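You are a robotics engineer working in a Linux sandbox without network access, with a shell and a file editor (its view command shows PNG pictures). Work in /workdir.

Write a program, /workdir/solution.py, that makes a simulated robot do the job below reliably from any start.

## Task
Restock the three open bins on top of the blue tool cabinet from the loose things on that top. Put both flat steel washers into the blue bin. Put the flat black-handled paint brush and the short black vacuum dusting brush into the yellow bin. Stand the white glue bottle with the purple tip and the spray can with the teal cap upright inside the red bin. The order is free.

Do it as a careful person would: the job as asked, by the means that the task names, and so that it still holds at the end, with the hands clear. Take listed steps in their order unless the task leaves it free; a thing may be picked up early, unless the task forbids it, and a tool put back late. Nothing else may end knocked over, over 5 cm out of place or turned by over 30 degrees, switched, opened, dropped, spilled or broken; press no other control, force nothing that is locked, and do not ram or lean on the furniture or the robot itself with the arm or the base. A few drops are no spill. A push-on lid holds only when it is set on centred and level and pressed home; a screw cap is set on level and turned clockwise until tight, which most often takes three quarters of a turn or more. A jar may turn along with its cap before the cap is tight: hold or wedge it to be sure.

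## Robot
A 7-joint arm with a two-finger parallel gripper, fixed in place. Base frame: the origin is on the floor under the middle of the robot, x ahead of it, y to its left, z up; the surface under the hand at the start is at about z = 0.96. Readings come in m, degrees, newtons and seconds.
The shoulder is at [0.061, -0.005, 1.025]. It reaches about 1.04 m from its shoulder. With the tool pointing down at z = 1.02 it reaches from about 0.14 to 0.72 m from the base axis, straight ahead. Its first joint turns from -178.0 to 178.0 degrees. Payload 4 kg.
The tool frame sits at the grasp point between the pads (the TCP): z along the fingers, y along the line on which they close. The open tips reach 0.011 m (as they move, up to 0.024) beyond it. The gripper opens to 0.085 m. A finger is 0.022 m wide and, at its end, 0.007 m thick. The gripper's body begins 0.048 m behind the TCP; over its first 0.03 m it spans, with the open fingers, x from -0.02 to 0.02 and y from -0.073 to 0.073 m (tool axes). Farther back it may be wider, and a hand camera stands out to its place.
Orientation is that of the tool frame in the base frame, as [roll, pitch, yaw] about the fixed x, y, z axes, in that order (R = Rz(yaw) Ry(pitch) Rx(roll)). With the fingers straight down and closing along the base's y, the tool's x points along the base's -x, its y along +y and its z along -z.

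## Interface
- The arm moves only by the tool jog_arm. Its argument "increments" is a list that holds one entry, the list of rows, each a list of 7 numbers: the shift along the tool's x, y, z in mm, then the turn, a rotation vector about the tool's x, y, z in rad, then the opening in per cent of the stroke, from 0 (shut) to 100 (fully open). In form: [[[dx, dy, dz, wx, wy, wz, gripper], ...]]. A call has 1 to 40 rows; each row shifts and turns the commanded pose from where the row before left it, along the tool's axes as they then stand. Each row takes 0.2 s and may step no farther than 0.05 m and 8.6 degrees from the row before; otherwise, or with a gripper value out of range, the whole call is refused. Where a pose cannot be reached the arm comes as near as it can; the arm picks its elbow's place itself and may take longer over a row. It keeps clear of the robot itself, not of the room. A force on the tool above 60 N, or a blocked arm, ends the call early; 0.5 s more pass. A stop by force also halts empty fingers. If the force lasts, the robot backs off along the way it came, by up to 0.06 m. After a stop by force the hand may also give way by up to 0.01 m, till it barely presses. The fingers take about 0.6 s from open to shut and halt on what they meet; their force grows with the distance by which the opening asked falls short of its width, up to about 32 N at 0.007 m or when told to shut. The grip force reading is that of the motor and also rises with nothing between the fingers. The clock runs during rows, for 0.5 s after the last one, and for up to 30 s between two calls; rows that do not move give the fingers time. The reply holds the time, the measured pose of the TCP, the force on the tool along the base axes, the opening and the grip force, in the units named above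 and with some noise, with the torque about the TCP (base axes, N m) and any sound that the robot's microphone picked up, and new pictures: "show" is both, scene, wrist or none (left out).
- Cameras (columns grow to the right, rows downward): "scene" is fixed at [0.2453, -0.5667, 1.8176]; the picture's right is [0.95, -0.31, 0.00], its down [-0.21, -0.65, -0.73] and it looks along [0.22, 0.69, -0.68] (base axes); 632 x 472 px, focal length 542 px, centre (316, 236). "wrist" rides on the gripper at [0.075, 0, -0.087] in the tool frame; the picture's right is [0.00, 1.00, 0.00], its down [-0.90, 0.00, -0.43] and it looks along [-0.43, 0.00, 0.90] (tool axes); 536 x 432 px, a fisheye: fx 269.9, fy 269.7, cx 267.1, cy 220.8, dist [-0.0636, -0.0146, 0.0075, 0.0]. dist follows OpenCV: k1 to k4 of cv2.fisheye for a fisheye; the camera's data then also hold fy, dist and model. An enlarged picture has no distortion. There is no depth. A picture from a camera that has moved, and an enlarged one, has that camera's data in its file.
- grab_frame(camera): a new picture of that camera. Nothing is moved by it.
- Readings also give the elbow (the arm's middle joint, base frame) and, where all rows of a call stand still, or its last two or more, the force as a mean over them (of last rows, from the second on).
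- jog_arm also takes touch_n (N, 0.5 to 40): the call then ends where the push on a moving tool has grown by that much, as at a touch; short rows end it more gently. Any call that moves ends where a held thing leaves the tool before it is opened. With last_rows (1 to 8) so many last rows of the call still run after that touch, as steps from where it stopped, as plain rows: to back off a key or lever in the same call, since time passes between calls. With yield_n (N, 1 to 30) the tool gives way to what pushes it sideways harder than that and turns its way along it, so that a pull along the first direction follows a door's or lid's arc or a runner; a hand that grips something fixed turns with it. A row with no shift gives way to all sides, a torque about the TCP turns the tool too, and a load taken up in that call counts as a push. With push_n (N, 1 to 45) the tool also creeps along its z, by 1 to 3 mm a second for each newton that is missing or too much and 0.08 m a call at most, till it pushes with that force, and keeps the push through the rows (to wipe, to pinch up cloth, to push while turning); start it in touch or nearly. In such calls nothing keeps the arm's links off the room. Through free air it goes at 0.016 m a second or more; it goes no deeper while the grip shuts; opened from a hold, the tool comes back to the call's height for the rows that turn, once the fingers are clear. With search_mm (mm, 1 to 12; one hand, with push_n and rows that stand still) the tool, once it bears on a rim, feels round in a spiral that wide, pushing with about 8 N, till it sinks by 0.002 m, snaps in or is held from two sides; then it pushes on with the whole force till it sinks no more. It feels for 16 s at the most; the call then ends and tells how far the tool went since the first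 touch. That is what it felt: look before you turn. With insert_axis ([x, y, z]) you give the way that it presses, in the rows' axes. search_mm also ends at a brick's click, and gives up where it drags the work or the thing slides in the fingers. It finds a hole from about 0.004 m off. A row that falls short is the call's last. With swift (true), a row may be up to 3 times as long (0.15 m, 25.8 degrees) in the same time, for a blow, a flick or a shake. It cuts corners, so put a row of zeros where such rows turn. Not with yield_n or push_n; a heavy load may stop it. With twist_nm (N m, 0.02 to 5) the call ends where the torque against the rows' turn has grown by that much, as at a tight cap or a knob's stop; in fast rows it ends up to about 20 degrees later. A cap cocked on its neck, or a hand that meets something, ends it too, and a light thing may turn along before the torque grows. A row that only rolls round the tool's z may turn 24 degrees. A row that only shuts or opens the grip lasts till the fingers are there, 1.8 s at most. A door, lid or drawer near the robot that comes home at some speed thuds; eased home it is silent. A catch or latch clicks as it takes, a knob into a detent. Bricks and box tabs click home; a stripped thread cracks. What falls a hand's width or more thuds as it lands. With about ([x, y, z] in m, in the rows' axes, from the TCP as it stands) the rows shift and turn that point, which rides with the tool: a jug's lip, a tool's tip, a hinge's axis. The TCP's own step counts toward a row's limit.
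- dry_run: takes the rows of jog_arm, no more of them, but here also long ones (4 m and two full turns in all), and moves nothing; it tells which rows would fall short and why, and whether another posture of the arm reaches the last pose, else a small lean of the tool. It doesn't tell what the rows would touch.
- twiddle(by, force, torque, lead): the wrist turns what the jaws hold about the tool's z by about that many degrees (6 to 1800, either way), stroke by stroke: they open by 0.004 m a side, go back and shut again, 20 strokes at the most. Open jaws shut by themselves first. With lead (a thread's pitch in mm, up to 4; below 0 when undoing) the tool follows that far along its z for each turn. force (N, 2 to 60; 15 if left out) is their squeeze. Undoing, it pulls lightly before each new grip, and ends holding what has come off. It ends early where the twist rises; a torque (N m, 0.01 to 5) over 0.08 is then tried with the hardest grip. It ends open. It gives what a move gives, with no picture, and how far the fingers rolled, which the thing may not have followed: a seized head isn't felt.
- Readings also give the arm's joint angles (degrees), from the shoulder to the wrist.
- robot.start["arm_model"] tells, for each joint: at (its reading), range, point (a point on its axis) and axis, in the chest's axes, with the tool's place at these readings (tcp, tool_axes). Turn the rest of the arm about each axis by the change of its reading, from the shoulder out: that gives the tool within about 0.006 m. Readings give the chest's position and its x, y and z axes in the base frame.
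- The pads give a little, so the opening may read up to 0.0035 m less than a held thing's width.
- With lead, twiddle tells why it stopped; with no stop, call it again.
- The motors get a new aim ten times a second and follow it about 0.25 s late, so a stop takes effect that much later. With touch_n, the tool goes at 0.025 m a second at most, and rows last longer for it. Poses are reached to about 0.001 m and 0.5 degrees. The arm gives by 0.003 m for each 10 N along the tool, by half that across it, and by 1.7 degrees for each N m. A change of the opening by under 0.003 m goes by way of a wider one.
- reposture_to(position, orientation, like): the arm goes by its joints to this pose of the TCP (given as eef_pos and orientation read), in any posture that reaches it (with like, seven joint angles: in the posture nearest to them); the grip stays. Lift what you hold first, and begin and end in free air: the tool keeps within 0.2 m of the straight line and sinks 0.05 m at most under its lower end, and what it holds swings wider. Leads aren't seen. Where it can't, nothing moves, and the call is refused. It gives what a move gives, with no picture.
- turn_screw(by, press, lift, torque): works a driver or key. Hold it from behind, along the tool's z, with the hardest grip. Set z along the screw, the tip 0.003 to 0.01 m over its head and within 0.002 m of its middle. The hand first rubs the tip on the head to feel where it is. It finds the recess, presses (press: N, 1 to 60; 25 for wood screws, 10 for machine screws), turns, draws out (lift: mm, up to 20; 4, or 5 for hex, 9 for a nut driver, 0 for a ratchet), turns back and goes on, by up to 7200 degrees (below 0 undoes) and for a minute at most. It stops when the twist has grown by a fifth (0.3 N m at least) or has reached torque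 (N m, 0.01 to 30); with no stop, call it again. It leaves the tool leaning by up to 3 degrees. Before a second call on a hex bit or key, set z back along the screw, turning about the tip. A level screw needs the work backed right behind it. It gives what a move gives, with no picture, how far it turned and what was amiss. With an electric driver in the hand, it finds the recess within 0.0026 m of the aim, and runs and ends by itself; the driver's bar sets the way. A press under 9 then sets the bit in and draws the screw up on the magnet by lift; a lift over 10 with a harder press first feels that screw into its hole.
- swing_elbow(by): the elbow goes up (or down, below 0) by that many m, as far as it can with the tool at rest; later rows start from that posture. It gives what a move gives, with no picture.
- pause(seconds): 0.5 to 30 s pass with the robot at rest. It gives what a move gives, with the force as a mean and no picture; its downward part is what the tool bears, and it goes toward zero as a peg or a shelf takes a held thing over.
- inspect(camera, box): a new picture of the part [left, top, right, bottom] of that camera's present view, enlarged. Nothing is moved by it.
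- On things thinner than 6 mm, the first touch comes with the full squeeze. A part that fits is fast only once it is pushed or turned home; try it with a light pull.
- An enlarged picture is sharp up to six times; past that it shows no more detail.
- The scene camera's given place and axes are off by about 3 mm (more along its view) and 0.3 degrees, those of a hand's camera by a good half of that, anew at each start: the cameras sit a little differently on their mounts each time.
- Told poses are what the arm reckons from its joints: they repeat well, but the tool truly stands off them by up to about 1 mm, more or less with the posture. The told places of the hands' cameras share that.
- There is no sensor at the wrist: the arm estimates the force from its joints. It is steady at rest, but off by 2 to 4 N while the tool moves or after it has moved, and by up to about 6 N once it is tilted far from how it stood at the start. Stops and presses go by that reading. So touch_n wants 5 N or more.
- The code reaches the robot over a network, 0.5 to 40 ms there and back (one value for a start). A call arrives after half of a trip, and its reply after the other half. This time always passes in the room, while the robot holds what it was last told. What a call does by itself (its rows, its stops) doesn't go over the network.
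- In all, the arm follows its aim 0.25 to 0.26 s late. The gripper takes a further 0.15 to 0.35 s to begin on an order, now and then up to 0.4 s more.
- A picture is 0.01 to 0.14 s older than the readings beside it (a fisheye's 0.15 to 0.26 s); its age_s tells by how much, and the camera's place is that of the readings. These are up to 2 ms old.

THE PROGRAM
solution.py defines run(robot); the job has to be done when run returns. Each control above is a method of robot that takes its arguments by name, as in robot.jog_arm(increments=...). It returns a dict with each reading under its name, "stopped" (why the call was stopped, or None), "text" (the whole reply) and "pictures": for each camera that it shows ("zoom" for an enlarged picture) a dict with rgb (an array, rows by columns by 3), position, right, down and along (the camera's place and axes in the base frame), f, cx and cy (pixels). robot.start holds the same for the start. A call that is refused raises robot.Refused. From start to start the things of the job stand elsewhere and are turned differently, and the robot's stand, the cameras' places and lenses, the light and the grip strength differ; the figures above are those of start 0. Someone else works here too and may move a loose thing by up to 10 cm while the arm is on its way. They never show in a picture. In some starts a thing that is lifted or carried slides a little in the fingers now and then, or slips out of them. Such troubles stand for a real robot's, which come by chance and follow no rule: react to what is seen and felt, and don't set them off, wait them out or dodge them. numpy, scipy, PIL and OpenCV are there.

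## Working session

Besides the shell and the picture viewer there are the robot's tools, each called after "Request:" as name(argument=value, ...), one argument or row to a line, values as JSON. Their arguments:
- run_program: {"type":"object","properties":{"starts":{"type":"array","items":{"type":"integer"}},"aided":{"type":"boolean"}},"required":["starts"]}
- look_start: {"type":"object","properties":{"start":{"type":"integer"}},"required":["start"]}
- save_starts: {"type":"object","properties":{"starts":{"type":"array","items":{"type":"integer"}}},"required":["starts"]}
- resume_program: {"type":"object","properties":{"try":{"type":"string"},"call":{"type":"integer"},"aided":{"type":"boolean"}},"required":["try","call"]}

Start 0 reads:
clock: 0.0
eef_pos: [0.3498, 0.138, 1.2755]
orientation: [-180.0, 0.0, 179.9]
force: [0.0, 0.0, 0.0]
wrist_torque: [0.0, 0.0, 0.0]
gripper_width: 0.0851
finger_force: 0.1
joint angles: [8.7, 6.4, -20.5, 57.2, 2.5, 116.8, 152.1]
elbow: [0.1049, 0.0011, 1.4431]
chest position: [0.0001, -0.0, 1.0247]
chest axes: [[1.0, -0.0002, 0.0], [0.0002, 1.0, 0.0], [0.0, 0.0, 1.0]]
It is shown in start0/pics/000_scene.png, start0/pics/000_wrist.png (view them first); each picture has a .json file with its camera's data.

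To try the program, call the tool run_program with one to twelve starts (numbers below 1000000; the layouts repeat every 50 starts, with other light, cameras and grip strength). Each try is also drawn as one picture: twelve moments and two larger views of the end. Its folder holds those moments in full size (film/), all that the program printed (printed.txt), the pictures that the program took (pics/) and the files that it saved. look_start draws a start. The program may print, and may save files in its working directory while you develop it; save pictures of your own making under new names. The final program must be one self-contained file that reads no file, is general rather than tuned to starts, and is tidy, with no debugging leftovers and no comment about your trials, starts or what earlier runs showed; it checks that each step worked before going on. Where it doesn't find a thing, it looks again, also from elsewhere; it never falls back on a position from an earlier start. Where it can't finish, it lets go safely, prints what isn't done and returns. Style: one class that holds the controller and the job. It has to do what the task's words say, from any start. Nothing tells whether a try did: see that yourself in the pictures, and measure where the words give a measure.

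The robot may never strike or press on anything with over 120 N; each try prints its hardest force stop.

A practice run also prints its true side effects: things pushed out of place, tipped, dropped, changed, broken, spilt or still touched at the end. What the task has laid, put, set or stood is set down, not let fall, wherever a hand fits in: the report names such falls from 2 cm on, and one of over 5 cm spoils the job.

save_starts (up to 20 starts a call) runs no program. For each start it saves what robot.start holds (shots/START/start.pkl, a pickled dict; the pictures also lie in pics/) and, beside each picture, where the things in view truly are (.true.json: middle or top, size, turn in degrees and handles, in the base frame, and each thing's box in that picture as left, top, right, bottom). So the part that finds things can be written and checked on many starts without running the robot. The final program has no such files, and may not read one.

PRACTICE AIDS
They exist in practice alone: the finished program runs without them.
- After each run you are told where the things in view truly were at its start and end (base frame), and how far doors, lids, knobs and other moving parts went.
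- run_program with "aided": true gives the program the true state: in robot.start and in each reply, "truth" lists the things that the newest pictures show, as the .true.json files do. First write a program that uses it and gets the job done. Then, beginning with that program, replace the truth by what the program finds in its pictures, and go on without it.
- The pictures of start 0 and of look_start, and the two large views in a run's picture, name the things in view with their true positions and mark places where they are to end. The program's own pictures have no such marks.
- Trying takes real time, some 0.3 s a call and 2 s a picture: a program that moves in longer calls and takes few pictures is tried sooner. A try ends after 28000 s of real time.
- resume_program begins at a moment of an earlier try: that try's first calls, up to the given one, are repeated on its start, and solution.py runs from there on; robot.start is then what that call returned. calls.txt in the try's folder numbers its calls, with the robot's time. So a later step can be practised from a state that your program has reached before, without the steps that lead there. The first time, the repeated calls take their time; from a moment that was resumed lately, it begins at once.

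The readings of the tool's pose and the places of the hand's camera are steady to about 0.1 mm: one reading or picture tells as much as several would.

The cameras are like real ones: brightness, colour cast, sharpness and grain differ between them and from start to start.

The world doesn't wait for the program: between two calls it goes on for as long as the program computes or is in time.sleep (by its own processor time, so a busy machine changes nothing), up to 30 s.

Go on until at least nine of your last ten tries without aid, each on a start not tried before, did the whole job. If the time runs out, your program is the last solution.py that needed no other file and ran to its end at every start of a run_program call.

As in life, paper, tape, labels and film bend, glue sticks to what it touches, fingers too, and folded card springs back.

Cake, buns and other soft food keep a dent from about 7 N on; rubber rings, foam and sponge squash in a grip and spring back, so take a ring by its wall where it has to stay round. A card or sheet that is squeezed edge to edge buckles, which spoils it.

```bash
cd /workdir; ls -laR . | head -50; cat start0/pics/*.json; nproc; free -g; python3 -c "import cv2, numpy, scipy, sys; print(cv2.__version__, numpy.__version__, scipy.__version__, sys.version)"; pip list 2>/dev/null
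```

```text
.:
total 16
drwxr-xr-x  4 agent agent 4096 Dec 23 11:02 .
drwxr-xr-x 22 root  root  4096 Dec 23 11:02 ..
drwxr-xr-x  2 agent agent 4096 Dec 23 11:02 pics
drwxr-xr-x  3 agent agent 4096 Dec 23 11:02 start0

./pics:
total 8
drwxr-xr-x 2 agent agent 4096 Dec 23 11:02 .
drwxr-xr-x 4 agent agent 4096 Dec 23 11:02 ..

./start0:
total 12
drwxr-xr-x 3 agent agent 4096 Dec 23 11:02 .
drwxr-xr-x 4 agent agent 4096 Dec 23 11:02 ..
drwxr-xr-x 2 agent agent 4096 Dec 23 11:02 pics

./start0/pics:
total 800
drwxr-xr-x 2 agent agent   4096 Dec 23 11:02 .
drwxr-xr-x 3 agent agent   4096 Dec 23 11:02 ..
-rw-r--r-- 1 agent agent    198 Jan  1  1970 000_scene.json
-rw-r--r-- 1 agent agent 434719 Jan  1  1970 000_scene.png
-rw-r--r-- 1 agent agent    269 Jan  1  1970 000_wrist.json
-rw-r--r-- 1 agent agent 364478 Jan  1  1970 000_wrist.png
{"position": [0.2453, -0.5667, 1.8176], "right": [0.9515, -0.3076, 0.0], "down": [-0.2104, -0.6508, -0.7295], "along": [0.2244, 0.6942, -0.6839], "f": 542.2, "cx": 316.0, "cy": 236.0, "age_s": 0.09}{"position": [0.2747, 0.1382, 1.3632], "right": [0.0025, 1.0, 0.001], "down": [0.9029, -0.0028, 0.4297], "along": [0.4297, -0.0001, -0.9029], "f": 269.9, "cx": 267.1, "cy": 220.8, "fy": 269.7, "dist": [-0.0636, -0.0146, 0.0075, 0.0], "model": "fisheye", "age_s": 0.153}2
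               total        used        free      shared  buff/cache   available
Mem:               3           0           3           0           0           3
Swap:              0           0           0
4.12.0 2.3.5 1.16.1 3.13.15 (main, Aug  5 2026, 12:25:43) [GCC 15.3.0]
```

View /workdir/start0/pics/000_scene.png

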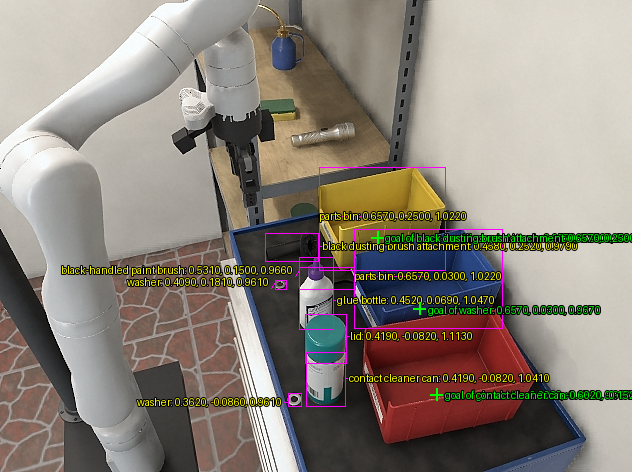

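View /workdir/start0/pics/000_wrist.png

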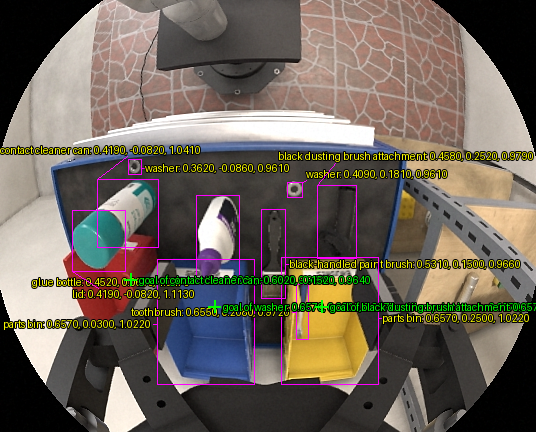

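Request:
save_starts(
  starts=[0,1,2,3,4,5,6,7,8,9,10,11,12,13,14,15,16,17,18,19],
)

```text
shots/0: start.pkl, pics/000_scene.true.json, pics/000_wrist.true.json
shots/1: start.pkl, pics/000_scene.true.json, pics/000_wrist.true.json
shots/2: start.pkl, pics/000_scene.true.json, pics/000_wrist.true.json
shots/3: start.pkl, pics/000_scene.true.json, pics/000_wrist.true.json
shots/4: start.pkl, pics/000_scene.true.json, pics/000_wrist.true.json
shots/5: start.pkl, pics/000_scene.true.json, pics/000_wrist.true.json
shots/6: start.pkl, pics/000_scene.true.json, pics/000_wrist.true.json
shots/7: start.pkl, pics/000_scene.true.json, pics/000_wrist.true.json
shots/8: start.pkl, pics/000_scene.true.json, pics/000_wrist.true.json
shots/9: start.pkl, pics/000_scene.true.json, pics/000_wrist.true.json
shots/10: start.pkl, pics/000_scene.true.json, pics/000_wrist.true.json
shots/11: start.pkl, pics/000_scene.true.json, pics/000_wrist.true.json
shots/12: start.pkl, pics/000_scene.true.json, pics/000_wrist.true.json
shots/13: start.pkl, pics/000_scene.true.json, pics/000_wrist.true.json
shots/14: start.pkl, pics/000_scene.true.json, pics/000_wrist.true.json
shots/15: start.pkl, pics/000_scene.true.json, pics/000_wrist.true.json
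shots/16: start.pkl, pics/000_scene.true.json, pics/000_wrist.true.json
shots/17: start.pkl, pics/000_scene.true.json, pics/000_wrist.true.json
shots/18: start.pkl, pics/000_scene.true.json, pics/000_wrist.true.json
shots/19: start.pkl, pics/000_scene.true.json, pics/000_wrist.true.json
```

```bash
cd /workdir; ls -R shots/0 pics; cat shots/0/pics/000_scene.true.json; echo; cat shots/0/pics/000_wrist.true.json; python3 -c "
import pickle
d=pickle.load(open('shots/0/start.pkl','rb'))
for k,v in d.items():
    if k=='pictures':
        for c,p in v.items():
            print(c,{a:(b if a!='rgb' else (b.shape,b.dtype)) for a,b in p.items()})
    else: print(k,repr(v))
"
```

```text
pics:

shots/0:
pics
start.pkl

shots/0/pics:
000_scene.json
000_scene.png
000_scene.true.json
000_wrist.json
000_wrist.png
000_wrist.true.json
{"time_s": 0.0, "things": [{"name": "washer", "centre": [0.362, -0.086, 0.961], "size": [0.024, 0.024, 0.003], "yaw": -111.0, "tilt": 0, "foot_top_z": [0.96, 0.963], "box": [288, 393, 301, 406]}, {"name": "parts bin", "centre": [0.657, 0.03, 1.022], "size": [0.15, 0.235, 0.125], "yaw": -90.0, "tilt": 0, "foot_top_z": [0.96, 1.085], "handles": [[0.543, 0.03, 1.025]], "box": [354, 229, 502, 328]}, {"name": "washer", "centre": [0.409, 0.181, 0.961], "size": [0.024, 0.024, 0.003], "yaw": -120.0, "tilt": 0, "foot_top_z": [0.96, 0.963], "box": [275, 280, 286, 289]}, {"name": "black-handled paint brush", "centre": [0.531, 0.15, 0.966], "size": [0.042, 0.178, 0.012], "yaw": -90.0, "tilt": 0, "foot_top_z": [0.96, 0.971], "box": [299, 267, 354, 289]}, {"name": "parts bin", "centre": [0.657, 0.25, 1.022], "size": [0.15, 0.235, 0.125], "yaw": -90.0, "tilt": 0, "foot_top_z": [0.96, 1.085], "handles": [[0.543, 0.25, 1.025]], "box": [319, 167, 445, 270]}, {"name": "black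 dusting brush attachment", "centre": [0.458, 0.252, 0.979], "size": [0.059, 0.049, 0.11], "yaw": -87.0, "tilt": 91, "foot_top_z": [0.94, 1.017], "box": [265, 233, 318, 261]}, {"name": "glue bottle", "centre": [0.452, 0.069, 1.047], "size": [0.066, 0.042, 0.175], "yaw": -167.0, "tilt": 0, "foot_top_z": [0.96, 1.135], "box": [299, 257, 333, 329]}, {"name": "parts bin", "top": [0.602, -0.152, 0.964], "size": [0.136, 0.221], "yaw": -96.0}, {"name": "contact cleaner can", "centre": [0.419, -0.082, 1.041], "size": [0.066, 0.066, 0.162], "yaw": 170.0, "tilt": 0, "foot_top_z": [0.96, 1.121], "box": [306, 352, 345, 406]}, {"name": "lid", "centre": [0.419, -0.082, 1.113], "size": [0.066, 0.066, 0.046], "yaw": 170.0, "tilt": 0, "foot_top_z": [1.09, 1.136], "box": [305, 314, 346, 363]}, {"name": "toothbrush", "centre": [0.655, 0.208, 0.972], "size": [0.19, 0.015, 0.017], "yaw": 0.0, "tilt": 0, "foot_top_z": [0.964, 0.981], "handles": [[0.617, 0.208, 0.968]]}]}
{"time_s": 0.0, "things": [{"name": "washer", "centre": [0.362, -0.086, 0.961], "size": [0.024, 0.024, 0.003], "yaw": -111.0, "tilt": 0, "foot_top_z": [0.96, 0.963], "box": [128, 159, 141, 174]}, {"name": "parts bin", "centre": [0.657, 0.03, 1.022], "size": [0.15, 0.235, 0.125], "yaw": -90.0, "tilt": 0, "foot_top_z": [0.96, 1.085], "handles": [[0.543, 0.03, 1.025]], "box": [157, 259, 254, 384]}, {"name": "washer", "centre": [0.409, 0.181, 0.961], "size": [0.024, 0.024, 0.003], "yaw": -120.0, "tilt": 0, "foot_top_z": [0.96, 0.963], "box": [287, 182, 302, 197]}, {"name": "black-handled paint brush", "centre": [0.531, 0.15, 0.966], "size": [0.042, 0.178, 0.012], "yaw": -90.0, "tilt": 0, "foot_top_z": [0.96, 0.971], "box": [261, 209, 285, 298]}, {"name": "parts bin", "centre": [0.657, 0.25, 1.022], "size": [0.15, 0.235, 0.125], "yaw":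 -90.0, "tilt": 0, "foot_top_z": [0.96, 1.085], "handles": [[0.543, 0.25, 1.025]], "box": [281, 257, 378, 384]}, {"name": "black dusting brush attachment", "centre": [0.458, 0.252, 0.979], "size": [0.059, 0.049, 0.11], "yaw": -87.0, "tilt": 91, "foot_top_z": [0.94, 1.017], "box": [317, 185, 356, 258]}, {"name": "glue bottle", "centre": [0.452, 0.069, 1.047], "size": [0.066, 0.042, 0.175], "yaw": -167.0, "tilt": 0, "foot_top_z": [0.96, 1.135], "box": [196, 195, 239, 283]}, {"name": "parts bin", "top": [0.602, -0.152, 0.964], "size": [0.136, 0.221], "yaw": -96.0}, {"name": "contact cleaner can", "centre": [0.419, -0.082, 1.041], "size": [0.066, 0.066, 0.162], "yaw": 170.0, "tilt": 0, "foot_top_z": [0.96, 1.121], "box": [97, 179, 158, 247]}, {"name": "lid", "centre": [0.419, -0.082, 1.113], "size": [0.066, 0.066, 0.046], "yaw": 170.0, "tilt": 0, "foot_top_z": [1.09, 1.136], "box": [72, 210, 125, 271]}, {"name": "toothbrush", "centre": [0.655, 0.208, 0.972], "size": [0.19, 0.015, 0.017], "yaw": 0.0, "tilt": 0, "foot_top_z": [0.964, 0.981], "handles": [[0.617, 0.208, 0.968]], "box": [296, 284, 308, 339]}]}stopped None
text 'clock: 0.0\neef_pos: [0.3498, 0.138, 1.2755]\norientation: [-180.0, 0.0, 179.9]\nforce: [0.0, 0.0, 0.0]\nwrist_torque: [0.0, 0.0, 0.0]\ngripper_width: 0.0851\nfinger_force: 0.1\njoint angles: [8.7, 6.4, -20.5, 57.2, 2.5, 116.8, 152.1]\nelbow: [0.1049, 0.0011, 1.4431]\nchest position: [0.0001, -0.0, 1.0247]\nchest axes: [[1.0, -0.0002, 0.0], [0.0002, 1.0, 0.0], [0.0, 0.0, 1.0]]'
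clock 0.0
eef_pos [0.3498, 0.138, 1.2755]
orientation [-180.0, 0.0, 179.9]
force [0.0, 0.0, 0.0]
wrist_torque [0.0, 0.0, 0.0]
gripper_width 0.0851
finger_force 0.1
joint angles [8.7, 6.4, -20.5, 57.2, 2.5, 116.8, 152.1]
elbow [0.1049, 0.0011, 1.4431]
chest position [0.0001, -0.0, 1.0247]
chest axes [[1.0, -0.0002, 0.0], [0.0002, 1.0, 0.0], [0.0, 0.0, 1.0]]
scene {'position': array([ 0.2453, -0.5667,  1.8176]), 'right': array([ 0.9515, -0.3076,  0.    ]), 'down': array([-0.2104, -0.6508, -0.7295]), 'along': array([ 0.2244,  0.6942, -0.6839]), 'f': 542.2, 'cx': 316.0, 'cy': 236.0, 'age_s': 0.09, 'rgb': ((472, 632, 3), dtype('uint8'))}
wrist {'position': array([0.2747, 0.1382, 1.3632]), 'right': array([0.0025, 1.    , 0.001 ]), 'down': array([ 0.9029, -0.0028,  0.4297]), 'along': array([ 4.297e-01, -1.000e-04, -9.029e-01]), 'f': 269.9, 'cx': 267.1, 'cy': 220.8, 'fy': 269.7, 'dist': array([-0.0636, -0.0146,  0.0075,  0.    ]), 'model': 'fisheye', 'age_s': 0.153, 'rgb': ((432, 536, 3), dtype('uint8'))}
arm_model {'at': [8.66, 6.41, -20.49, 57.19, 2.52, 116.82, 152.05], 'range': [[-175.0, 175.0], [-126.0, 126.0], [-175.0, 175.0], [2.0, 145.0], [-175.0, 175.0], [-117.0, 117.0], [-175.0, 175.0]], 'point': [[0.06, 0.0, -0.1284], [0.0608, -0.0053, 0.0], [0.085, -0.0081, 0.2091], [0.1051, 0.001, 0.4184], [0.2665, 0.0937, 0.5125], [0.35, 0.1381, 0.5603], [0.3498, 0.1381, 0.3928]], 'axis': [[0.0, 0.0, 1.0], [-0.1505, 0.9886, 0.0], [-0.1104, -0.0168, -0.9937], [-0.4849, 0.8737, 0.0391], [-0.789, -0.4177, -0.4506], [-0.4678, 0.8838, -0.0002], [0.0005, 0.0005, 1.0]], 'slides': [False, False, False, False, False, False, False], 'tcp': [0.3497, 0.1381, 0.2508], 'tool_axes': [[-1.0, 0.001, 0.0005], [0.001, 1.0, -0.0005], [-0.0005, -0.0005, -1.0]]}
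```

Request:
save_starts(
  starts=[20,21,22,23,24,25,26,27,28,29,30,31,32,33,34,35,36,37,38,39],
)

```text
shots/20: start.pkl, pics/000_scene.true.json, pics/000_wrist.true.json
shots/21: start.pkl, pics/000_scene.true.json, pics/000_wrist.true.json
shots/22: start.pkl, pics/000_scene.true.json, pics/000_wrist.true.json
shots/23: start.pkl, pics/000_scene.true.json, pics/000_wrist.true.json
shots/24: start.pkl, pics/000_scene.true.json, pics/000_wrist.true.json
shots/25: start.pkl, pics/000_scene.true.json, pics/000_wrist.true.json
shots/26: start.pkl, pics/000_scene.true.json, pics/000_wrist.true.json
shots/27: start.pkl, pics/000_scene.true.json, pics/000_wrist.true.json
shots/28: start.pkl, pics/000_scene.true.json, pics/000_wrist.true.json
shots/29: start.pkl, pics/000_scene.true.json, pics/000_wrist.true.json
shots/30: start.pkl, pics/000_scene.true.json, pics/000_wrist.true.json
shots/31: start.pkl, pics/000_scene.true.json, pics/000_wrist.true.json
shots/32: start.pkl, pics/000_scene.true.json, pics/000_wrist.true.json
shots/33: start.pkl, pics/000_scene.true.json, pics/000_wrist.true.json
shots/34: start.pkl, pics/000_scene.true.json, pics/000_wrist.true.json
shots/35: start.pkl, pics/000_scene.true.json, pics/000_wrist.true.json
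shots/36: start.pkl, pics/000_scene.true.json, pics/000_wrist.true.json
shots/37: start.pkl, pics/000_scene.true.json, pics/000_wrist.true.json
shots/38: start.pkl, pics/000_scene.true.json, pics/000_wrist.true.json
shots/39: start.pkl, pics/000_scene.true.json, pics/000_wrist.true.json
```

Request:
save_starts(
  starts=[40,41,42,43,44,45,46,47,48,49],
)

```text
shots/40: start.pkl, pics/000_scene.true.json, pics/000_wrist.true.json
shots/41: start.pkl, pics/000_scene.true.json, pics/000_wrist.true.json
shots/42: start.pkl, pics/000_scene.true.json, pics/000_wrist.true.json
shots/43: start.pkl, pics/000_scene.true.json, pics/000_wrist.true.json
shots/44: start.pkl, pics/000_scene.true.json, pics/000_wrist.true.json
shots/45: start.pkl, pics/000_scene.true.json, pics/000_wrist.true.json
shots/46: start.pkl, pics/000_scene.true.json, pics/000_wrist.true.json
shots/47: start.pkl, pics/000_scene.true.json, pics/000_wrist.true.json
shots/48: start.pkl, pics/000_scene.true.json, pics/000_wrist.true.json
shots/49: start.pkl, pics/000_scene.true.json, pics/000_wrist.true.json
```

```bash
cd /workdir; mkdir -p dev; cat > dev/ls.py <<'E'
import json,pickle,sys
for s in range(50):
    d=pickle.load(open(f'shots/{s}/start.pkl','rb'))
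    T={}
    for c in ('scene','wrist'):
        for t in json.load(open(f'shots/{s}/pics/000_{c}.true.json'))['things']:
            T[(t['name'],tuple(t.get('centre',t.get('top'))))]=t
    print('==',s,d['eef_pos'],d['orientation'],d['chest position'],d['pictures']['scene']['position'],d['pictures']['scene']['f'])
    if s<12:
      for k in sorted(T):
        t=T[k]; print('   ',k[0],k[1],t['size'],t['yaw'],t.get('tilt'),t.get('foot_top_z'))
E
python3 dev/ls.py
```

```text
== 0 [0.3498, 0.138, 1.2755] [-180.0, 0.0, 179.9] [0.0001, -0.0, 1.0247] [ 0.2453 -0.5667  1.8176] 542.2
    black dusting brush attachment (0.458, 0.252, 0.979) [0.059, 0.049, 0.11] -87.0 91 [0.94, 1.017]
    black-handled paint brush (0.531, 0.15, 0.966) [0.042, 0.178, 0.012] -90.0 0 [0.96, 0.971]
    contact cleaner can (0.419, -0.082, 1.041) [0.066, 0.066, 0.162] 170.0 0 [0.96, 1.121]
    glue bottle (0.452, 0.069, 1.047) [0.066, 0.042, 0.175] -167.0 0 [0.96, 1.135]
    lid (0.419, -0.082, 1.113) [0.066, 0.066, 0.046] 170.0 0 [1.09, 1.136]
    parts bin (0.602, -0.152, 0.964) [0.136, 0.221] -96.0 None None
    parts bin (0.657, 0.03, 1.022) [0.15, 0.235, 0.125] -90.0 0 [0.96, 1.085]
    parts bin (0.657, 0.25, 1.022) [0.15, 0.235, 0.125] -90.0 0 [0.96, 1.085]
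    toothbrush (0.655, 0.208, 0.972) [0.19, 0.015, 0.017] 0.0 0 [0.964, 0.981]
    washer (0.362, -0.086, 0.961) [0.024, 0.024, 0.003] -111.0 0 [0.96, 0.963]
    washer (0.409, 0.181, 0.961) [0.024, 0.024, 0.003] -120.0 0 [0.96, 0.963]
== 1 [0.3206, -0.1981, 1.2756] [180.0, 0.1, 179.8] [-0.0001, 0.0002, 1.0248] [0.092  0.4143 1.8821] 584.3
    black dusting brush attachment (0.558, 0.252, 0.979) [0.059, 0.049, 0.11] -87.0 91 [0.94, 1.017]
    black-handled paint brush (0.631, 0.15, 0.966) [0.042, 0.178, 0.012] -90.0 0 [0.96, 0.971]
    contact cleaner can (0.543, -0.252, 1.041) [0.066, 0.066, 0.162] -59.0 0 [0.96, 1.121]
    glue bottle (0.478, -0.154, 1.047) [0.066, 0.042, 0.175] -37.0 0 [0.96, 1.135]
    lid (0.543, -0.252, 1.113) [0.066, 0.066, 0.046] -59.0 0 [1.09, 1.136]
    parts bin (0.757, -0.19, 0.964) [0.136, 0.221] -90.0 None None
    parts bin (0.757, 0.03, 1.022) [0.15, 0.235, 0.125] -90.0 0 [0.96, 1.085]
    parts bin (0.757, 0.25, 1.022) [0.15, 0.235, 0.125] -90.0 0 [0.96, 1.085]
    washer (0.485, 0.165, 0.961) [0.024, 0.024, 0.003] -14.0 0 [0.96, 0.963]
    washer (0.566, 0.051, 0.961) [0.024, 0.024, 0.003] 118.0 0 [0.96, 0.963]
== 2 [0.2941, -0.2347, 1.2758] [180.0, 0.0, -180.0] [-0.0001, -0.0, 1.0247] [-0.263   0.8715  1.8545] 648.4
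    black dusting brush attachment (0.458, 0.302, 0.979) [0.059, 0.049, 0.11] -87.0 91 [0.94, 1.017]
    black-handled paint brush (0.531, 0.2, 0.966) [0.042, 0.178, 0.012] -90.0 0 [0.96, 0.971]
    contact cleaner can (0.466, -0.204, 1.041) [0.066, 0.066, 0.162] 171.0 0 [0.96, 1.121]
    glue bottle (0.408, -0.113, 1.047) [0.066, 0.042, 0.175] -65.0 0 [0.96, 1.135]
    lid (0.466, -0.204, 1.113) [0.066, 0.066, 0.046] 171.0 0 [1.09, 1.136]
    parts bin (0.657, 0.08, 1.022) [0.15, 0.235, 0.125] -90.0 0 [0.96, 1.085]
    parts bin (0.657, 0.3, 1.022) [0.15, 0.235, 0.125] -90.0 0 [0.96, 1.085]
    washer (0.392, 0.013, 0.961) [0.024, 0.024, 0.003] -95.0 0 [0.96, 0.963]
    washer (0.476, 0.031, 0.961) [0.024, 0.024, 0.003] 61.0 0 [0.96, 0.963]
== 3 [0.3732, -0.0446, 1.2762] [180.0, 0.0, 180.0] [-0.0, 0.0, 1.0248] [0.1016 0.5304 1.8428] 590.3
    black dusting brush attachment (0.558, 0.302, 0.979) [0.059, 0.049, 0.11] -87.0 91 [0.94, 1.017]
    black-handled paint brush (0.631, 0.2, 0.966) [0.042, 0.178, 0.012] -90.0 0 [0.96, 0.971]
    contact cleaner can (0.52, -0.146, 1.041) [0.066, 0.066, 0.162] -5.0 0 [0.96, 1.121]
    glue bottle (0.503, -0.012, 1.047) [0.066, 0.042, 0.175] 139.0 0 [0.96, 1.135]
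    lid (0.52, -0.146, 1.113) [0.066, 0.066, 0.046] -5.0 0 [1.09, 1.136]
    parts bin (0.706, -0.174, 1.022) [0.15, 0.235, 0.125] 91.0 0 [0.96, 1.085]
    parts bin (0.757, 0.08, 1.022) [0.15, 0.235, 0.125] -90.0 0 [0.96, 1.085]
    parts bin (0.757, 0.3, 1.022) [0.15, 0.235, 0.125] -90.0 0 [0.96, 1.085]
    washer (0.469, 0.083, 0.961) [0.024, 0.024, 0.003] 88.0 0 [0.96, 0.963]
    washer (0.571, -0.008, 0.961) [0.024, 0.024, 0.003] -129.0 0 [0.96, 0.963]
== 4 [0.3485, 0.1418, 1.2759] [-180.0, 0.0, -180.0] [0.0, -0.0001, 1.0249] [ 0.0273 -0.5644  1.7922] 572.0
    black dusting brush attachment (0.508, 0.252, 0.979) [0.059, 0.049, 0.11] -87.0 91 [0.94, 1.017]
    black-handled paint brush (0.581, 0.15, 0.966) [0.042, 0.178, 0.012] -90.0 0 [0.96, 0.971]
    contact cleaner can (0.442, -0.217, 1.041) [0.066, 0.066, 0.162] 21.0 0 [0.96, 1.121]
    glue bottle (0.513, -0.102, 1.047) [0.066, 0.042, 0.175] 66.0 0 [0.96, 1.135]
    lid (0.442, -0.217, 1.113) [0.066, 0.066, 0.046] 21.0 0 [1.09, 1.136]
    parts bin (0.707, 0.03, 1.022) [0.15, 0.235, 0.125] -90.0 0 [0.96, 1.085]
    parts bin (0.707, 0.25, 1.022) [0.15, 0.235, 0.125] -90.0 0 [0.96, 1.085]
    parts bin (0.715, -0.217, 0.964) [0.136, 0.221] 94.0 None None
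    washer (0.407, -0.076, 0.961) [0.024, 0.024, 0.003] -69.0 0 [0.96, 0.963]
    washer (0.631, -0.08, 0.961) [0.024, 0.024, 0.003] 148.0 0 [0.96, 0.963]
== 5 [0.3602, 0.1082, 1.276] [-180.0, 0.0, 179.9] [0.0001, -0.0001, 1.0247] [0.6757 0.5218 1.9134] 522.2
    black dusting brush attachment (0.508, 0.252, 0.979) [0.059, 0.049, 0.11] -87.0 91 [0.94, 1.017]
    black-handled paint brush (0.581, 0.15, 0.966) [0.042, 0.178, 0.012] -90.0 0 [0.96, 0.971]
    contact cleaner can (0.439, -0.249, 1.041) [0.066, 0.066, 0.162] 84.0 0 [0.96, 1.121]
    glue bottle (0.441, 0.127, 1.047) [0.066, 0.042, 0.175] -54.0 0 [0.96, 1.135]
    lid (0.439, -0.249, 1.113) [0.066, 0.066, 0.046] 84.0 0 [1.09, 1.136]
    parts bin (0.707, 0.03, 1.022) [0.15, 0.235, 0.125] -90.0 0 [0.96, 1.085]
    parts bin (0.707, 0.25, 1.022) [0.15, 0.235, 0.125] -90.0 0 [0.96, 1.085]
    washer (0.439, 0.191, 0.961) [0.024, 0.024, 0.003] -174.0 0 [0.96, 0.963]
    washer (0.519, -0.03, 0.961) [0.024, 0.024, 0.003] -153.0 0 [0.96, 0.963]
== 6 [0.3051, 0.2202, 1.276] [180.0, 0.0, -180.0] [-0.0001, -0.0001, 1.0247] [ 0.1889 -0.6777  1.757 ] 516.3
    black dusting brush attachment (0.508, 0.202, 0.979) [0.059, 0.049, 0.11] -87.0 91 [0.94, 1.017]
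    black-handled paint brush (0.581, 0.1, 0.966) [0.042, 0.178, 0.012] -90.0 0 [0.96, 0.971]
    contact cleaner can (0.433, -0.288, 1.041) [0.066, 0.066, 0.162] 146.0 0 [0.96, 1.121]
    glue bottle (0.538, -0.103, 1.047) [0.066, 0.042, 0.175] -45.0 0 [0.96, 1.135]
    parts bin (0.707, -0.02, 1.022) [0.15, 0.235, 0.125] -90.0 0 [0.96, 1.085]
    parts bin (0.707, 0.2, 1.022) [0.15, 0.235, 0.125] -90.0 0 [0.96, 1.085]
    parts bin (0.716, -0.2, 0.964) [0.136, 0.221] -89.0 None None
    washer (0.419, -0.039, 0.961) [0.024, 0.024, 0.003] -95.0 0 [0.96, 0.963]
    washer (0.459, 0.054, 0.961) [0.024, 0.024, 0.003] 140.0 0 [0.96, 0.963]
== 7 [0.2512, 0.2806, 1.2762] [-180.0, 0.0, -180.0] [0.0002, -0.0001, 1.0247] [ 0.7242 -0.6928  1.6391] 463.5
    black dusting brush attachment (0.508, 0.252, 0.979) [0.059, 0.049, 0.11] -87.0 91 [0.94, 1.017]
    black-handled paint brush (0.487, 0.139, 0.966) [0.042, 0.178, 0.012] 90.0 0 [0.96, 0.971]
    contact cleaner can (0.455, -0.194, 1.041) [0.066, 0.066, 0.162] -163.0 0 [0.96, 1.121]
    glue bottle (0.432, -0.076, 1.047) [0.066, 0.042, 0.175] -164.0 0 [0.96, 1.135]
    parts bin (0.707, 0.03, 1.022) [0.15, 0.235, 0.125] -90.0 0 [0.96, 1.085]
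    parts bin (0.707, 0.25, 1.022) [0.15, 0.235, 0.125] -90.0 0 [0.96, 1.085]
    washer (0.445, 0.074, 0.961) [0.024, 0.024, 0.003] -116.0 0 [0.96, 0.963]
    washer (0.456, -0.007, 0.961) [0.024, 0.024, 0.003] 87.0 0 [0.96, 0.963]
== 8 [0.3172, -0.2033, 1.276] [-179.9, -0.1, 179.9] [0.0, 0.0, 1.0248] [ 0.6168 -0.7206  1.747 ] 488.9
    black dusting brush attachment (0.558, 0.252, 0.979) [0.059, 0.049, 0.11] -87.0 91 [0.94, 1.017]
    black-handled paint brush (0.546, 0.082, 0.966) [0.042, 0.178, 0.012] -145.0 0 [0.96, 0.971]
    contact cleaner can (0.511, -0.208, 1.041) [0.066, 0.066, 0.162] -91.0 0 [0.96, 1.121]
    glue bottle (0.555, -0.123, 1.047) [0.066, 0.042, 0.175] -86.0 0 [0.96, 1.135]
    lid (0.511, -0.208, 1.113) [0.066, 0.066, 0.046] -91.0 0 [1.09, 1.136]
    parts bin (0.757, 0.03, 1.022) [0.15, 0.235, 0.125] -90.0 0 [0.96, 1.085]
    parts bin (0.757, 0.25, 1.022) [0.15, 0.235, 0.125] -90.0 0 [0.96, 1.085]
    washer (0.459, 0.259, 0.961) [0.024, 0.024, 0.003] -134.0 0 [0.96, 0.963]
    washer (0.586, -0.237, 0.961) [0.024, 0.024, 0.003] -3.0 0 [0.96, 0.963]
== 9 [0.3357, -0.1682, 1.2759] [180.0, -0.1, 179.9] [0.0002, 0.0001, 1.0248] [ 0.675  -0.8378  2.1086] 648.4
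    black dusting brush attachment (0.458, 0.252, 0.979) [0.059, 0.049, 0.11] -87.0 91 [0.94, 1.017]
    black-handled paint brush (0.456, 0.038, 0.966) [0.042, 0.178, 0.012] -173.0 0 [0.96, 0.971]
    contact cleaner can (0.382, -0.224, 1.041) [0.066, 0.066, 0.162] -93.0 0 [0.96, 1.121]
    glue bottle (0.457, -0.136, 1.047) [0.066, 0.042, 0.175] -180.0 0 [0.96, 1.135]
    lid (0.382, -0.224, 1.113) [0.066, 0.066, 0.046] -93.0 0 [1.09, 1.136]
    parts bin (0.657, -0.19, 0.964) [0.136, 0.221] -90.0 None None
    parts bin (0.657, -0.19, 1.022) [0.15, 0.235, 0.125] -90.0 0 [0.96, 1.085]
    parts bin (0.657, 0.03, 1.022) [0.15, 0.235, 0.125] -90.0 0 [0.96, 1.085]
    parts bin (0.657, 0.25, 1.022) [0.15, 0.235, 0.125] -90.0 0 [0.96, 1.085]
    washer (0.371, -0.024, 0.961) [0.024, 0.024, 0.003] 80.0 0 [0.96, 0.963]
    washer (0.406, 0.038, 0.961) [0.024, 0.024, 0.003] -50.0 0 [0.96, 0.963]
== 10 [0.3009, 0.2263, 1.2757] [-180.0, 0.0, -180.0] [-0.0, -0.0001, 1.0246] [ 0.3111 -0.7813  2.1508] 648.4
    black dusting brush attachment (0.508, 0.252, 0.979) [0.059, 0.049, 0.11] -87.0 91 [0.94, 1.017]
    black-handled paint brush (0.581, 0.15, 0.966) [0.042, 0.178, 0.012] -90.0 0 [0.96, 0.971]
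    contact cleaner can (0.49, -0.254, 1.041) [0.066, 0.066, 0.162] 62.0 0 [0.96, 1.121]
    glue bottle (0.456, -0.063, 1.047) [0.066, 0.042, 0.175] 148.0 0 [0.96, 1.135]
    parts bin (0.676, -0.178, 0.964) [0.136, 0.221] -96.0 None None
    parts bin (0.707, 0.03, 1.022) [0.15, 0.235, 0.125] -90.0 0 [0.96, 1.085]
    parts bin (0.707, 0.25, 1.022) [0.15, 0.235, 0.125] -90.0 0 [0.96, 1.085]
    washer (0.413, 0.052, 0.961) [0.024, 0.024, 0.003] 107.0 0 [0.96, 0.963]
    washer (0.45, -0.153, 0.961) [0.024, 0.024, 0.003] -118.0 0 [0.96, 0.963]
== 11 [0.3709, -0.0592, 1.2766] [179.9, 0.1, 179.9] [-0.0001, -0.0001, 1.0247] [0.0908 0.5295 1.8396] 623.9
    black dusting brush attachment (0.508, 0.302, 0.979) [0.059, 0.049, 0.11] -87.0 91 [0.94, 1.017]
    black-handled paint brush (0.581, 0.2, 0.966) [0.042, 0.178, 0.012] -90.0 0 [0.96, 0.971]
    contact cleaner can (0.432, -0.218, 1.041) [0.066, 0.066, 0.162] 112.0 0 [0.96, 1.121]
    glue bottle (0.429, 0.049, 1.047) [0.066, 0.042, 0.175] 35.0 0 [0.96, 1.135]
    lid (0.432, -0.218, 1.113) [0.066, 0.066, 0.046] 112.0 0 [1.09, 1.136]
    parts bin (0.657, -0.158, 0.964) [0.136, 0.221] 85.0 None None
    parts bin (0.657, -0.158, 1.022) [0.15, 0.235, 0.125] 85.0 0 [0.96, 1.085]
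    parts bin (0.707, 0.08, 1.022) [0.15, 0.235, 0.125] -90.0 0 [0.96, 1.085]
    parts bin (0.707, 0.3, 1.022) [0.15, 0.235, 0.125] -90.0 0 [0.96, 1.085]
    washer (0.468, 0.15, 0.961) [0.024, 0.024, 0.003] 21.0 0 [0.96, 0.963]
    washer (0.547, 0.251, 0.961) [0.024, 0.024, 0.003] 37.0 0 [0.96, 0.963]
== 12 [0.2599, 0.272, 1.2754] [-180.0, 0.0, -179.8] [-0.0001, 0.0, 1.0247] [ 0.5672 -0.6173  1.8042] 478.3
== 13 [0.3629, -0.098, 1.2761] [180.0, 0.1, -180.0] [0.0001, -0.0001, 1.0248] [ 0.4048 -0.7766  2.1838] 648.4
== 14 [0.3327, 0.1754, 1.2759] [-180.0, 0.0, 180.0] [0.0, 0.0001, 1.0247] [ 0.3146 -0.5974  1.8518] 509.3
== 15 [0.2693, -0.2623, 1.2762] [-180.0, 0.0, 179.9] [0.0001, -0.0002, 1.0248] [ 0.5516 -0.6562  1.8224] 496.2
== 16 [0.356, -0.123, 1.2766] [180.0, 0.1, 179.8] [0.0, 0.0001, 1.0249] [ 0.5146 -0.6461  1.7563] 468.8
== 17 [0.3573, 0.1186, 1.2757] [179.9, 0.0, 180.0] [-0.0002, 0.0002, 1.0247] [ 0.6306 -0.5844  1.8205] 459.0
== 18 [0.3226, -0.1934, 1.2763] [-180.0, 0.0, -180.0] [0.0, 0.0001, 1.0249] [0.0093 0.4579 1.7715] 630.3
== 19 [0.3645, 0.092, 1.2757] [-179.9, 0.0, 179.9] [-0.0001, 0.0, 1.0247] [ 0.0487 -0.4544  1.7775] 538.4
== 20 [0.2959, -0.2313, 1.2758] [179.9, 0.0, -180.0] [-0.0002, -0.0001, 1.0245] [0.1717 0.4844 1.9401] 623.4
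== 21 [0.282, 0.2488, 1.2763] [179.9, 0.0, -180.0] [-0.0001, -0.0002, 1.0249] [ 0.7122 -0.8156  2.1271] 648.4
== 22 [0.2472, 0.2836, 1.2758] [180.0, 0.0, -180.0] [0.0001, -0.0, 1.0248] [ 0.5427 -0.6217  1.8288] 464.6
== 23 [0.3742, -0.0293, 1.2761] [-179.9, 0.0, 179.8] [-0.0001, 0.0001, 1.025] [ 0.3492 -0.615   1.8232] 556.5
== 24 [0.3733, -0.0425, 1.2761] [-179.9, 0.0, -179.8] [0.0002, -0.0, 1.0248] [0.1948 0.642  1.6646] 601.7
== 25 [0.3648, -0.0935, 1.2766] [180.0, 0.1, -180.0] [-0.0002, 0.0, 1.0248] [0.3288 0.519  1.9398] 593.2
== 26 [0.3521, 0.1336, 1.2759] [-179.9, 0.0, -179.9] [0.0001, 0.0001, 1.0247] [ 0.0275 -0.8283  1.9963] 648.4
== 27 [0.3642, -0.0944, 1.2762] [-180.0, 0.1, -179.9] [0.0001, 0.0001, 1.0246] [ 0.5619 -0.6542  1.8887] 480.6
== 28 [0.2692, -0.2631, 1.2759] [180.0, 0.0, 179.9] [0.0, 0.0001, 1.0248] [ 0.5236 -0.8007  2.1623] 648.4
== 29 [0.2946, -0.2336, 1.276] [180.0, 0.0, -180.0] [0.0, -0.0, 1.025] [0.0865 0.4997 1.8902] 648.4
== 30 [0.3626, -0.099, 1.2759] [179.9, -0.1, 180.0] [0.0003, -0.0, 1.0247] [ 0.2046 -1.0108  1.865 ] 648.4
== 31 [0.3609, -0.1059, 1.2758] [-180.0, 0.0, 180.0] [0.0003, -0.0, 1.0246] [-0.0457  0.6015  1.6853] 570.6
== 32 [0.3287, 0.183, 1.2758] [180.0, 0.0, 180.0] [0.0001, 0.0, 1.0248] [ 0.6976 -0.548   1.8449] 446.7
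== 33 [0.3171, 0.2044, 1.2762] [179.9, 0.1, 179.9] [0.0, 0.0001, 1.0247] [ 0.1314 -0.6769  1.7776] 543.6
== 34 [0.3677, -0.0781, 1.2767] [-180.0, 0.1, 180.0] [0.0001, 0.0002, 1.025] [ 0.4738 -0.6232  1.8216] 490.1
== 35 [0.3445, -0.1502, 1.2759] [-180.0, 0.0, 179.9] [-0.0, 0.0, 1.0247] [ 0.5859 -0.7329  1.7929] 499.2
== 36 [0.3282, 0.182, 1.2761] [-179.9, -0.1, -179.9] [-0.0, -0.0002, 1.0248] [ 0.481  -0.6995  1.7743] 528.4
== 37 [0.3099, -0.2133, 1.2763] [-180.0, 0.0, -180.0] [0.0001, 0.0, 1.0249] [0.058  0.6652 1.6426] 588.6
== 38 [0.3761, 0.0008, 1.2762] [-180.0, 0.0, 180.0] [0.0002, 0.0001, 1.0247] [ 0.6193 -0.601   1.8513] 461.1
== 39 [0.3675, 0.0818, 1.2763] [-180.0, 0.1, -180.0] [-0.0002, 0.0001, 1.0249] [-0.0263  0.511   1.7448] 648.4
== 40 [0.3227, 0.193, 1.2761] [180.0, 0.0, 179.9] [-0.0, -0.0001, 1.0249] [ 0.0965 -0.8791  2.0088] 648.4
== 41 [0.3374, 0.1662, 1.2761] [180.0, 0.0, -180.0] [0.0, -0.0, 1.0248] [ 0.0713 -0.9083  1.9447] 648.4
== 42 [0.3068, -0.2176, 1.2759] [-180.0, 0.0, 180.0] [-0.0001, 0.0, 1.0248] [0.2079 0.3899 1.9478] 628.2
== 43 [0.3735, -0.042, 1.2766] [180.0, 0.1, 179.9] [0.0, 0.0001, 1.0247] [ 0.3232 -0.8995  2.0889] 648.4
== 44 [0.3389, -0.1636, 1.2758] [180.0, 0.0, 180.0] [-0.0, 0.0001, 1.0248] [ 0.3064 -0.5387  1.9176] 577.9
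== 45 [0.3267, 0.1857, 1.276] [-180.0, 0.0, 179.9] [-0.0001, -0.0001, 1.0249] [ 0.311  -0.6832  1.8409] 553.5
== 46 [0.3757, 0.0171, 1.2762] [180.0, 0.1, 179.9] [-0.0001, -0.0001, 1.0247] [ 0.2686 -0.6876  1.7326] 525.0
== 47 [0.3017, 0.2253, 1.2763] [179.9, 0.1, 180.0] [0.0002, -0.0001, 1.0248] [ 0.4349 -0.5301  1.9346] 513.8
== 48 [0.3681, -0.0781, 1.2759] [-180.0, 0.0, -180.0] [0.0001, 0.0001, 1.0248] [0.0616 0.5198 1.7053] 644.2
== 49 [0.3391, -0.1628, 1.276] [-180.0, 0.0, -180.0] [0.0, 0.0001, 1.0248] [ 0.3599 -0.629   1.8309] 538.6
```

```bash
cd /workdir; cat > dev/mont.py <<'E'
import pickle,cv2,numpy as np
def mont(ims,cols):
    h=max(i.shape[0] for i in ims); w=max(i.shape[1] for i in ims)
    rows=(len(ims)+cols-1)//cols
    M=np.zeros((rows*h,cols*w,3),np.uint8)
    for k,i in enumerate(ims):
        M[k//cols*h:k//cols*h+i.shape[0],k%cols*w:k%cols*w+i.shape[1]]=i
    return M
if __name__=='__main__':
  for cam in('scene','wrist'):
    for b in range(0,50,9):
        ims=[]
        for s in range(b,min(50,b+9)):
            d=pickle.load(open(f'shots/{s}/start.pkl','rb'))
            im=d['pictures'][cam]['rgb'][:,:,::-1].copy()
            cv2.putText(im,str(s),(5,25),0,0.9,(0,0,255),2)
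            ims.append(im)
        cv2.imwrite(f'dev/m_{cam}_{b}.png',mont(ims,3))
E
python3 dev/mont.py
cat > dev/ls2.py <<'E'
import json,pickle,sys
for s in range(50):
    T={}
    for c in ('scene','wrist'):
        for t in json.load(open(f'shots/{s}/pics/000_{c}.true.json'))['things']:
            T[(t['name'],tuple(t.get('centre',t.get('top'))[:2]))]=t
    print(s,' | '.join(f"{ {'black dusting brush attachment':'D','black-handled paint brush':'P','contact cleaner can':'C','glue bottle':'G','parts bin':'B','washer':'W'}.get(k[0],k[0])} {k[1][0]:.3f},{k[1][1]:.3f}"+(f" {T[k]['yaw']:.0f}" if k[0] not in('washer','contact cleaner can') else '') for k in sorted(T) if k[0]!='lid'))
E
python3 dev/ls2.py
```

```text
0 D 0.458,0.252 -87 | P 0.531,0.150 -90 | C 0.419,-0.082 | G 0.452,0.069 -167 | B 0.602,-0.152 -96 | B 0.657,0.030 -90 | B 0.657,0.250 -90 | toothbrush 0.655,0.208 0 | W 0.362,-0.086 | W 0.409,0.181
1 D 0.558,0.252 -87 | P 0.631,0.150 -90 | C 0.543,-0.252 | G 0.478,-0.154 -37 | B 0.757,-0.190 -90 | B 0.757,0.030 -90 | B 0.757,0.250 -90 | W 0.485,0.165 | W 0.566,0.051
2 D 0.458,0.302 -87 | P 0.531,0.200 -90 | C 0.466,-0.204 | G 0.408,-0.113 -65 | B 0.657,0.080 -90 | B 0.657,0.300 -90 | W 0.392,0.013 | W 0.476,0.031
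3 D 0.558,0.302 -87 | P 0.631,0.200 -90 | C 0.520,-0.146 | G 0.503,-0.012 139 | B 0.706,-0.174 91 | B 0.757,0.080 -90 | B 0.757,0.300 -90 | W 0.469,0.083 | W 0.571,-0.008
4 D 0.508,0.252 -87 | P 0.581,0.150 -90 | C 0.442,-0.217 | G 0.513,-0.102 66 | B 0.707,0.030 -90 | B 0.707,0.250 -90 | B 0.715,-0.217 94 | W 0.407,-0.076 | W 0.631,-0.080
5 D 0.508,0.252 -87 | P 0.581,0.150 -90 | C 0.439,-0.249 | G 0.441,0.127 -54 | B 0.707,0.030 -90 | B 0.707,0.250 -90 | W 0.439,0.191 | W 0.519,-0.030
6 D 0.508,0.202 -87 | P 0.581,0.100 -90 | C 0.433,-0.288 | G 0.538,-0.103 -45 | B 0.707,-0.020 -90 | B 0.707,0.200 -90 | B 0.716,-0.200 -89 | W 0.419,-0.039 | W 0.459,0.054
7 D 0.508,0.252 -87 | P 0.487,0.139 90 | C 0.455,-0.194 | G 0.432,-0.076 -164 | B 0.707,0.030 -90 | B 0.707,0.250 -90 | W 0.445,0.074 | W 0.456,-0.007
8 D 0.558,0.252 -87 | P 0.546,0.082 -145 | C 0.511,-0.208 | G 0.555,-0.123 -86 | B 0.757,0.030 -90 | B 0.757,0.250 -90 | W 0.459,0.259 | W 0.586,-0.237
9 D 0.458,0.252 -87 | P 0.456,0.038 -173 | C 0.382,-0.224 | G 0.457,-0.136 -180 | B 0.657,-0.190 -90 | B 0.657,0.030 -90 | B 0.657,0.250 -90 | W 0.371,-0.024 | W 0.406,0.038
10 D 0.508,0.252 -87 | P 0.581,0.150 -90 | C 0.490,-0.254 | G 0.456,-0.063 148 | B 0.676,-0.178 -96 | B 0.707,0.030 -90 | B 0.707,0.250 -90 | W 0.413,0.052 | W 0.450,-0.153
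11 D 0.508,0.302 -87 | P 0.581,0.200 -90 | C 0.432,-0.218 | G 0.429,0.049 35 | B 0.657,-0.158 85 | B 0.707,0.080 -90 | B 0.707,0.300 -90 | W 0.468,0.150 | W 0.547,0.251
12 D 0.508,0.302 -87 | P 0.535,0.145 174 | C 0.463,-0.205 | G 0.438,-0.061 -87 | B 0.707,-0.140 -90 | B 0.707,0.080 -90 | B 0.707,0.300 -90 | W 0.435,0.167 | W 0.540,-0.038
13 D 0.508,0.202 -87 | P 0.479,0.002 -49 | C 0.431,-0.295 | G 0.493,-0.158 69 | B 0.663,-0.224 95 | B 0.700,0.007 87 | B 0.707,0.200 -90 | W 0.452,-0.097 | W 0.549,-0.114
14 D 0.458,0.252 -87 | P 0.498,0.042 -178 | C 0.447,-0.251 | G 0.484,-0.115 -12 | B 0.657,-0.190 -90 | B 0.657,0.030 -90 | B 0.657,0.250 -90 | toothbrush 0.655,0.208 0 | W 0.405,0.100 | W 0.420,0.045
15 D 0.558,0.252 -87 | P 0.592,0.036 180 | C 0.568,-0.215 | G 0.570,-0.126 174 | B 0.741,0.029 4 | B 0.757,-0.190 -90 | B 0.757,0.250 -90 | W 0.474,0.038 | W 0.621,-0.083
16 D 0.458,0.302 -87 | P 0.471,0.169 173 | C 0.396,-0.194 | G 0.425,-0.034 12 | B 0.627,-0.138 84 | B 0.657,0.080 -90 | B 0.657,0.300 -90 | W 0.383,0.238 | W 0.390,0.111
17 D 0.508,0.302 -87 | P 0.422,0.171 -174 | C 0.437,-0.208 | G 0.541,0.091 77 | B 0.672,-0.123 105 | B 0.707,0.080 -90 | B 0.707,0.300 -90 | W 0.432,-0.097 | W 0.446,-0.037
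18 D 0.508,0.252 -87 | P 0.541,0.091 -175 | C 0.464,-0.259 | G 0.424,-0.021 111 | B 0.665,-0.165 88 | B 0.707,0.030 -90 | B 0.707,0.250 -90 | W 0.436,0.088 | W 0.472,0.126Traceback (most recent call last):
  File "/workdir/dev/ls2.py", line 7, in <module>
    print(s,' | '.join(f"{ {'black dusting brush attachment':'D','black-handled paint brush':'P','contact cleaner can':'C','glue bottle':'G','parts bin':'B','washer':'W'}.get(k[0],k[0])} {k[1][0]:.3f},{k[1][1]:.3f}"+(f" {T[k]['yaw']:.0f}" if k[0] not in('washer','contact cleaner can') else '') for k in sorted(T) if k[0]!='lid'))
            ~~~~~~~~~~^^^^^^^^^^^^^^^^^^^^^^^^^^^^^^^^^^^^^^^^^^^^^^^^^^^^^^^^^^^^^^^^^^^^^^^^^^^^^^^^^^^^^^^^^^^^^^^^^^^^^^^^^^^^^^^^^^^^^^^^^^^^^^^^^^^^^^^^^^^^^^^^^^^^^^^^^^^^^^^^^^^^^^^^^^^^^^^^^^^^^^^^^^^^^^^^^^^^^^^^^^^^^^^^^^^^^^^^^^^^^^^^^^^^^^^^^^^^^^^^^^^^^^^^^^^^^^^^^^^^^^^^^^^^^^^^^^^^^^^^^^^^^^^^^^^^^^^^^^^^^^^^^^^
  File "/workdir/dev/ls2.py", line 7, in <genexpr>
    print(s,' | '.join(f"{ {'black dusting brush attachment':'D','black-handled paint brush':'P','contact cleaner can':'C','glue bottle':'G','parts bin':'B','washer':'W'}.get(k[0],k[0])} {k[1][0]:.3f},{k[1][1]:.3f}"+(f" {T[k]['yaw']:.0f}" if k[0] not in('washer','contact cleaner can') else '') for k in sorted(T) if k[0]!='lid'))
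                                                                                                                                                                                                                             ~~~~^^^^^^^
KeyError: 'yaw'
```

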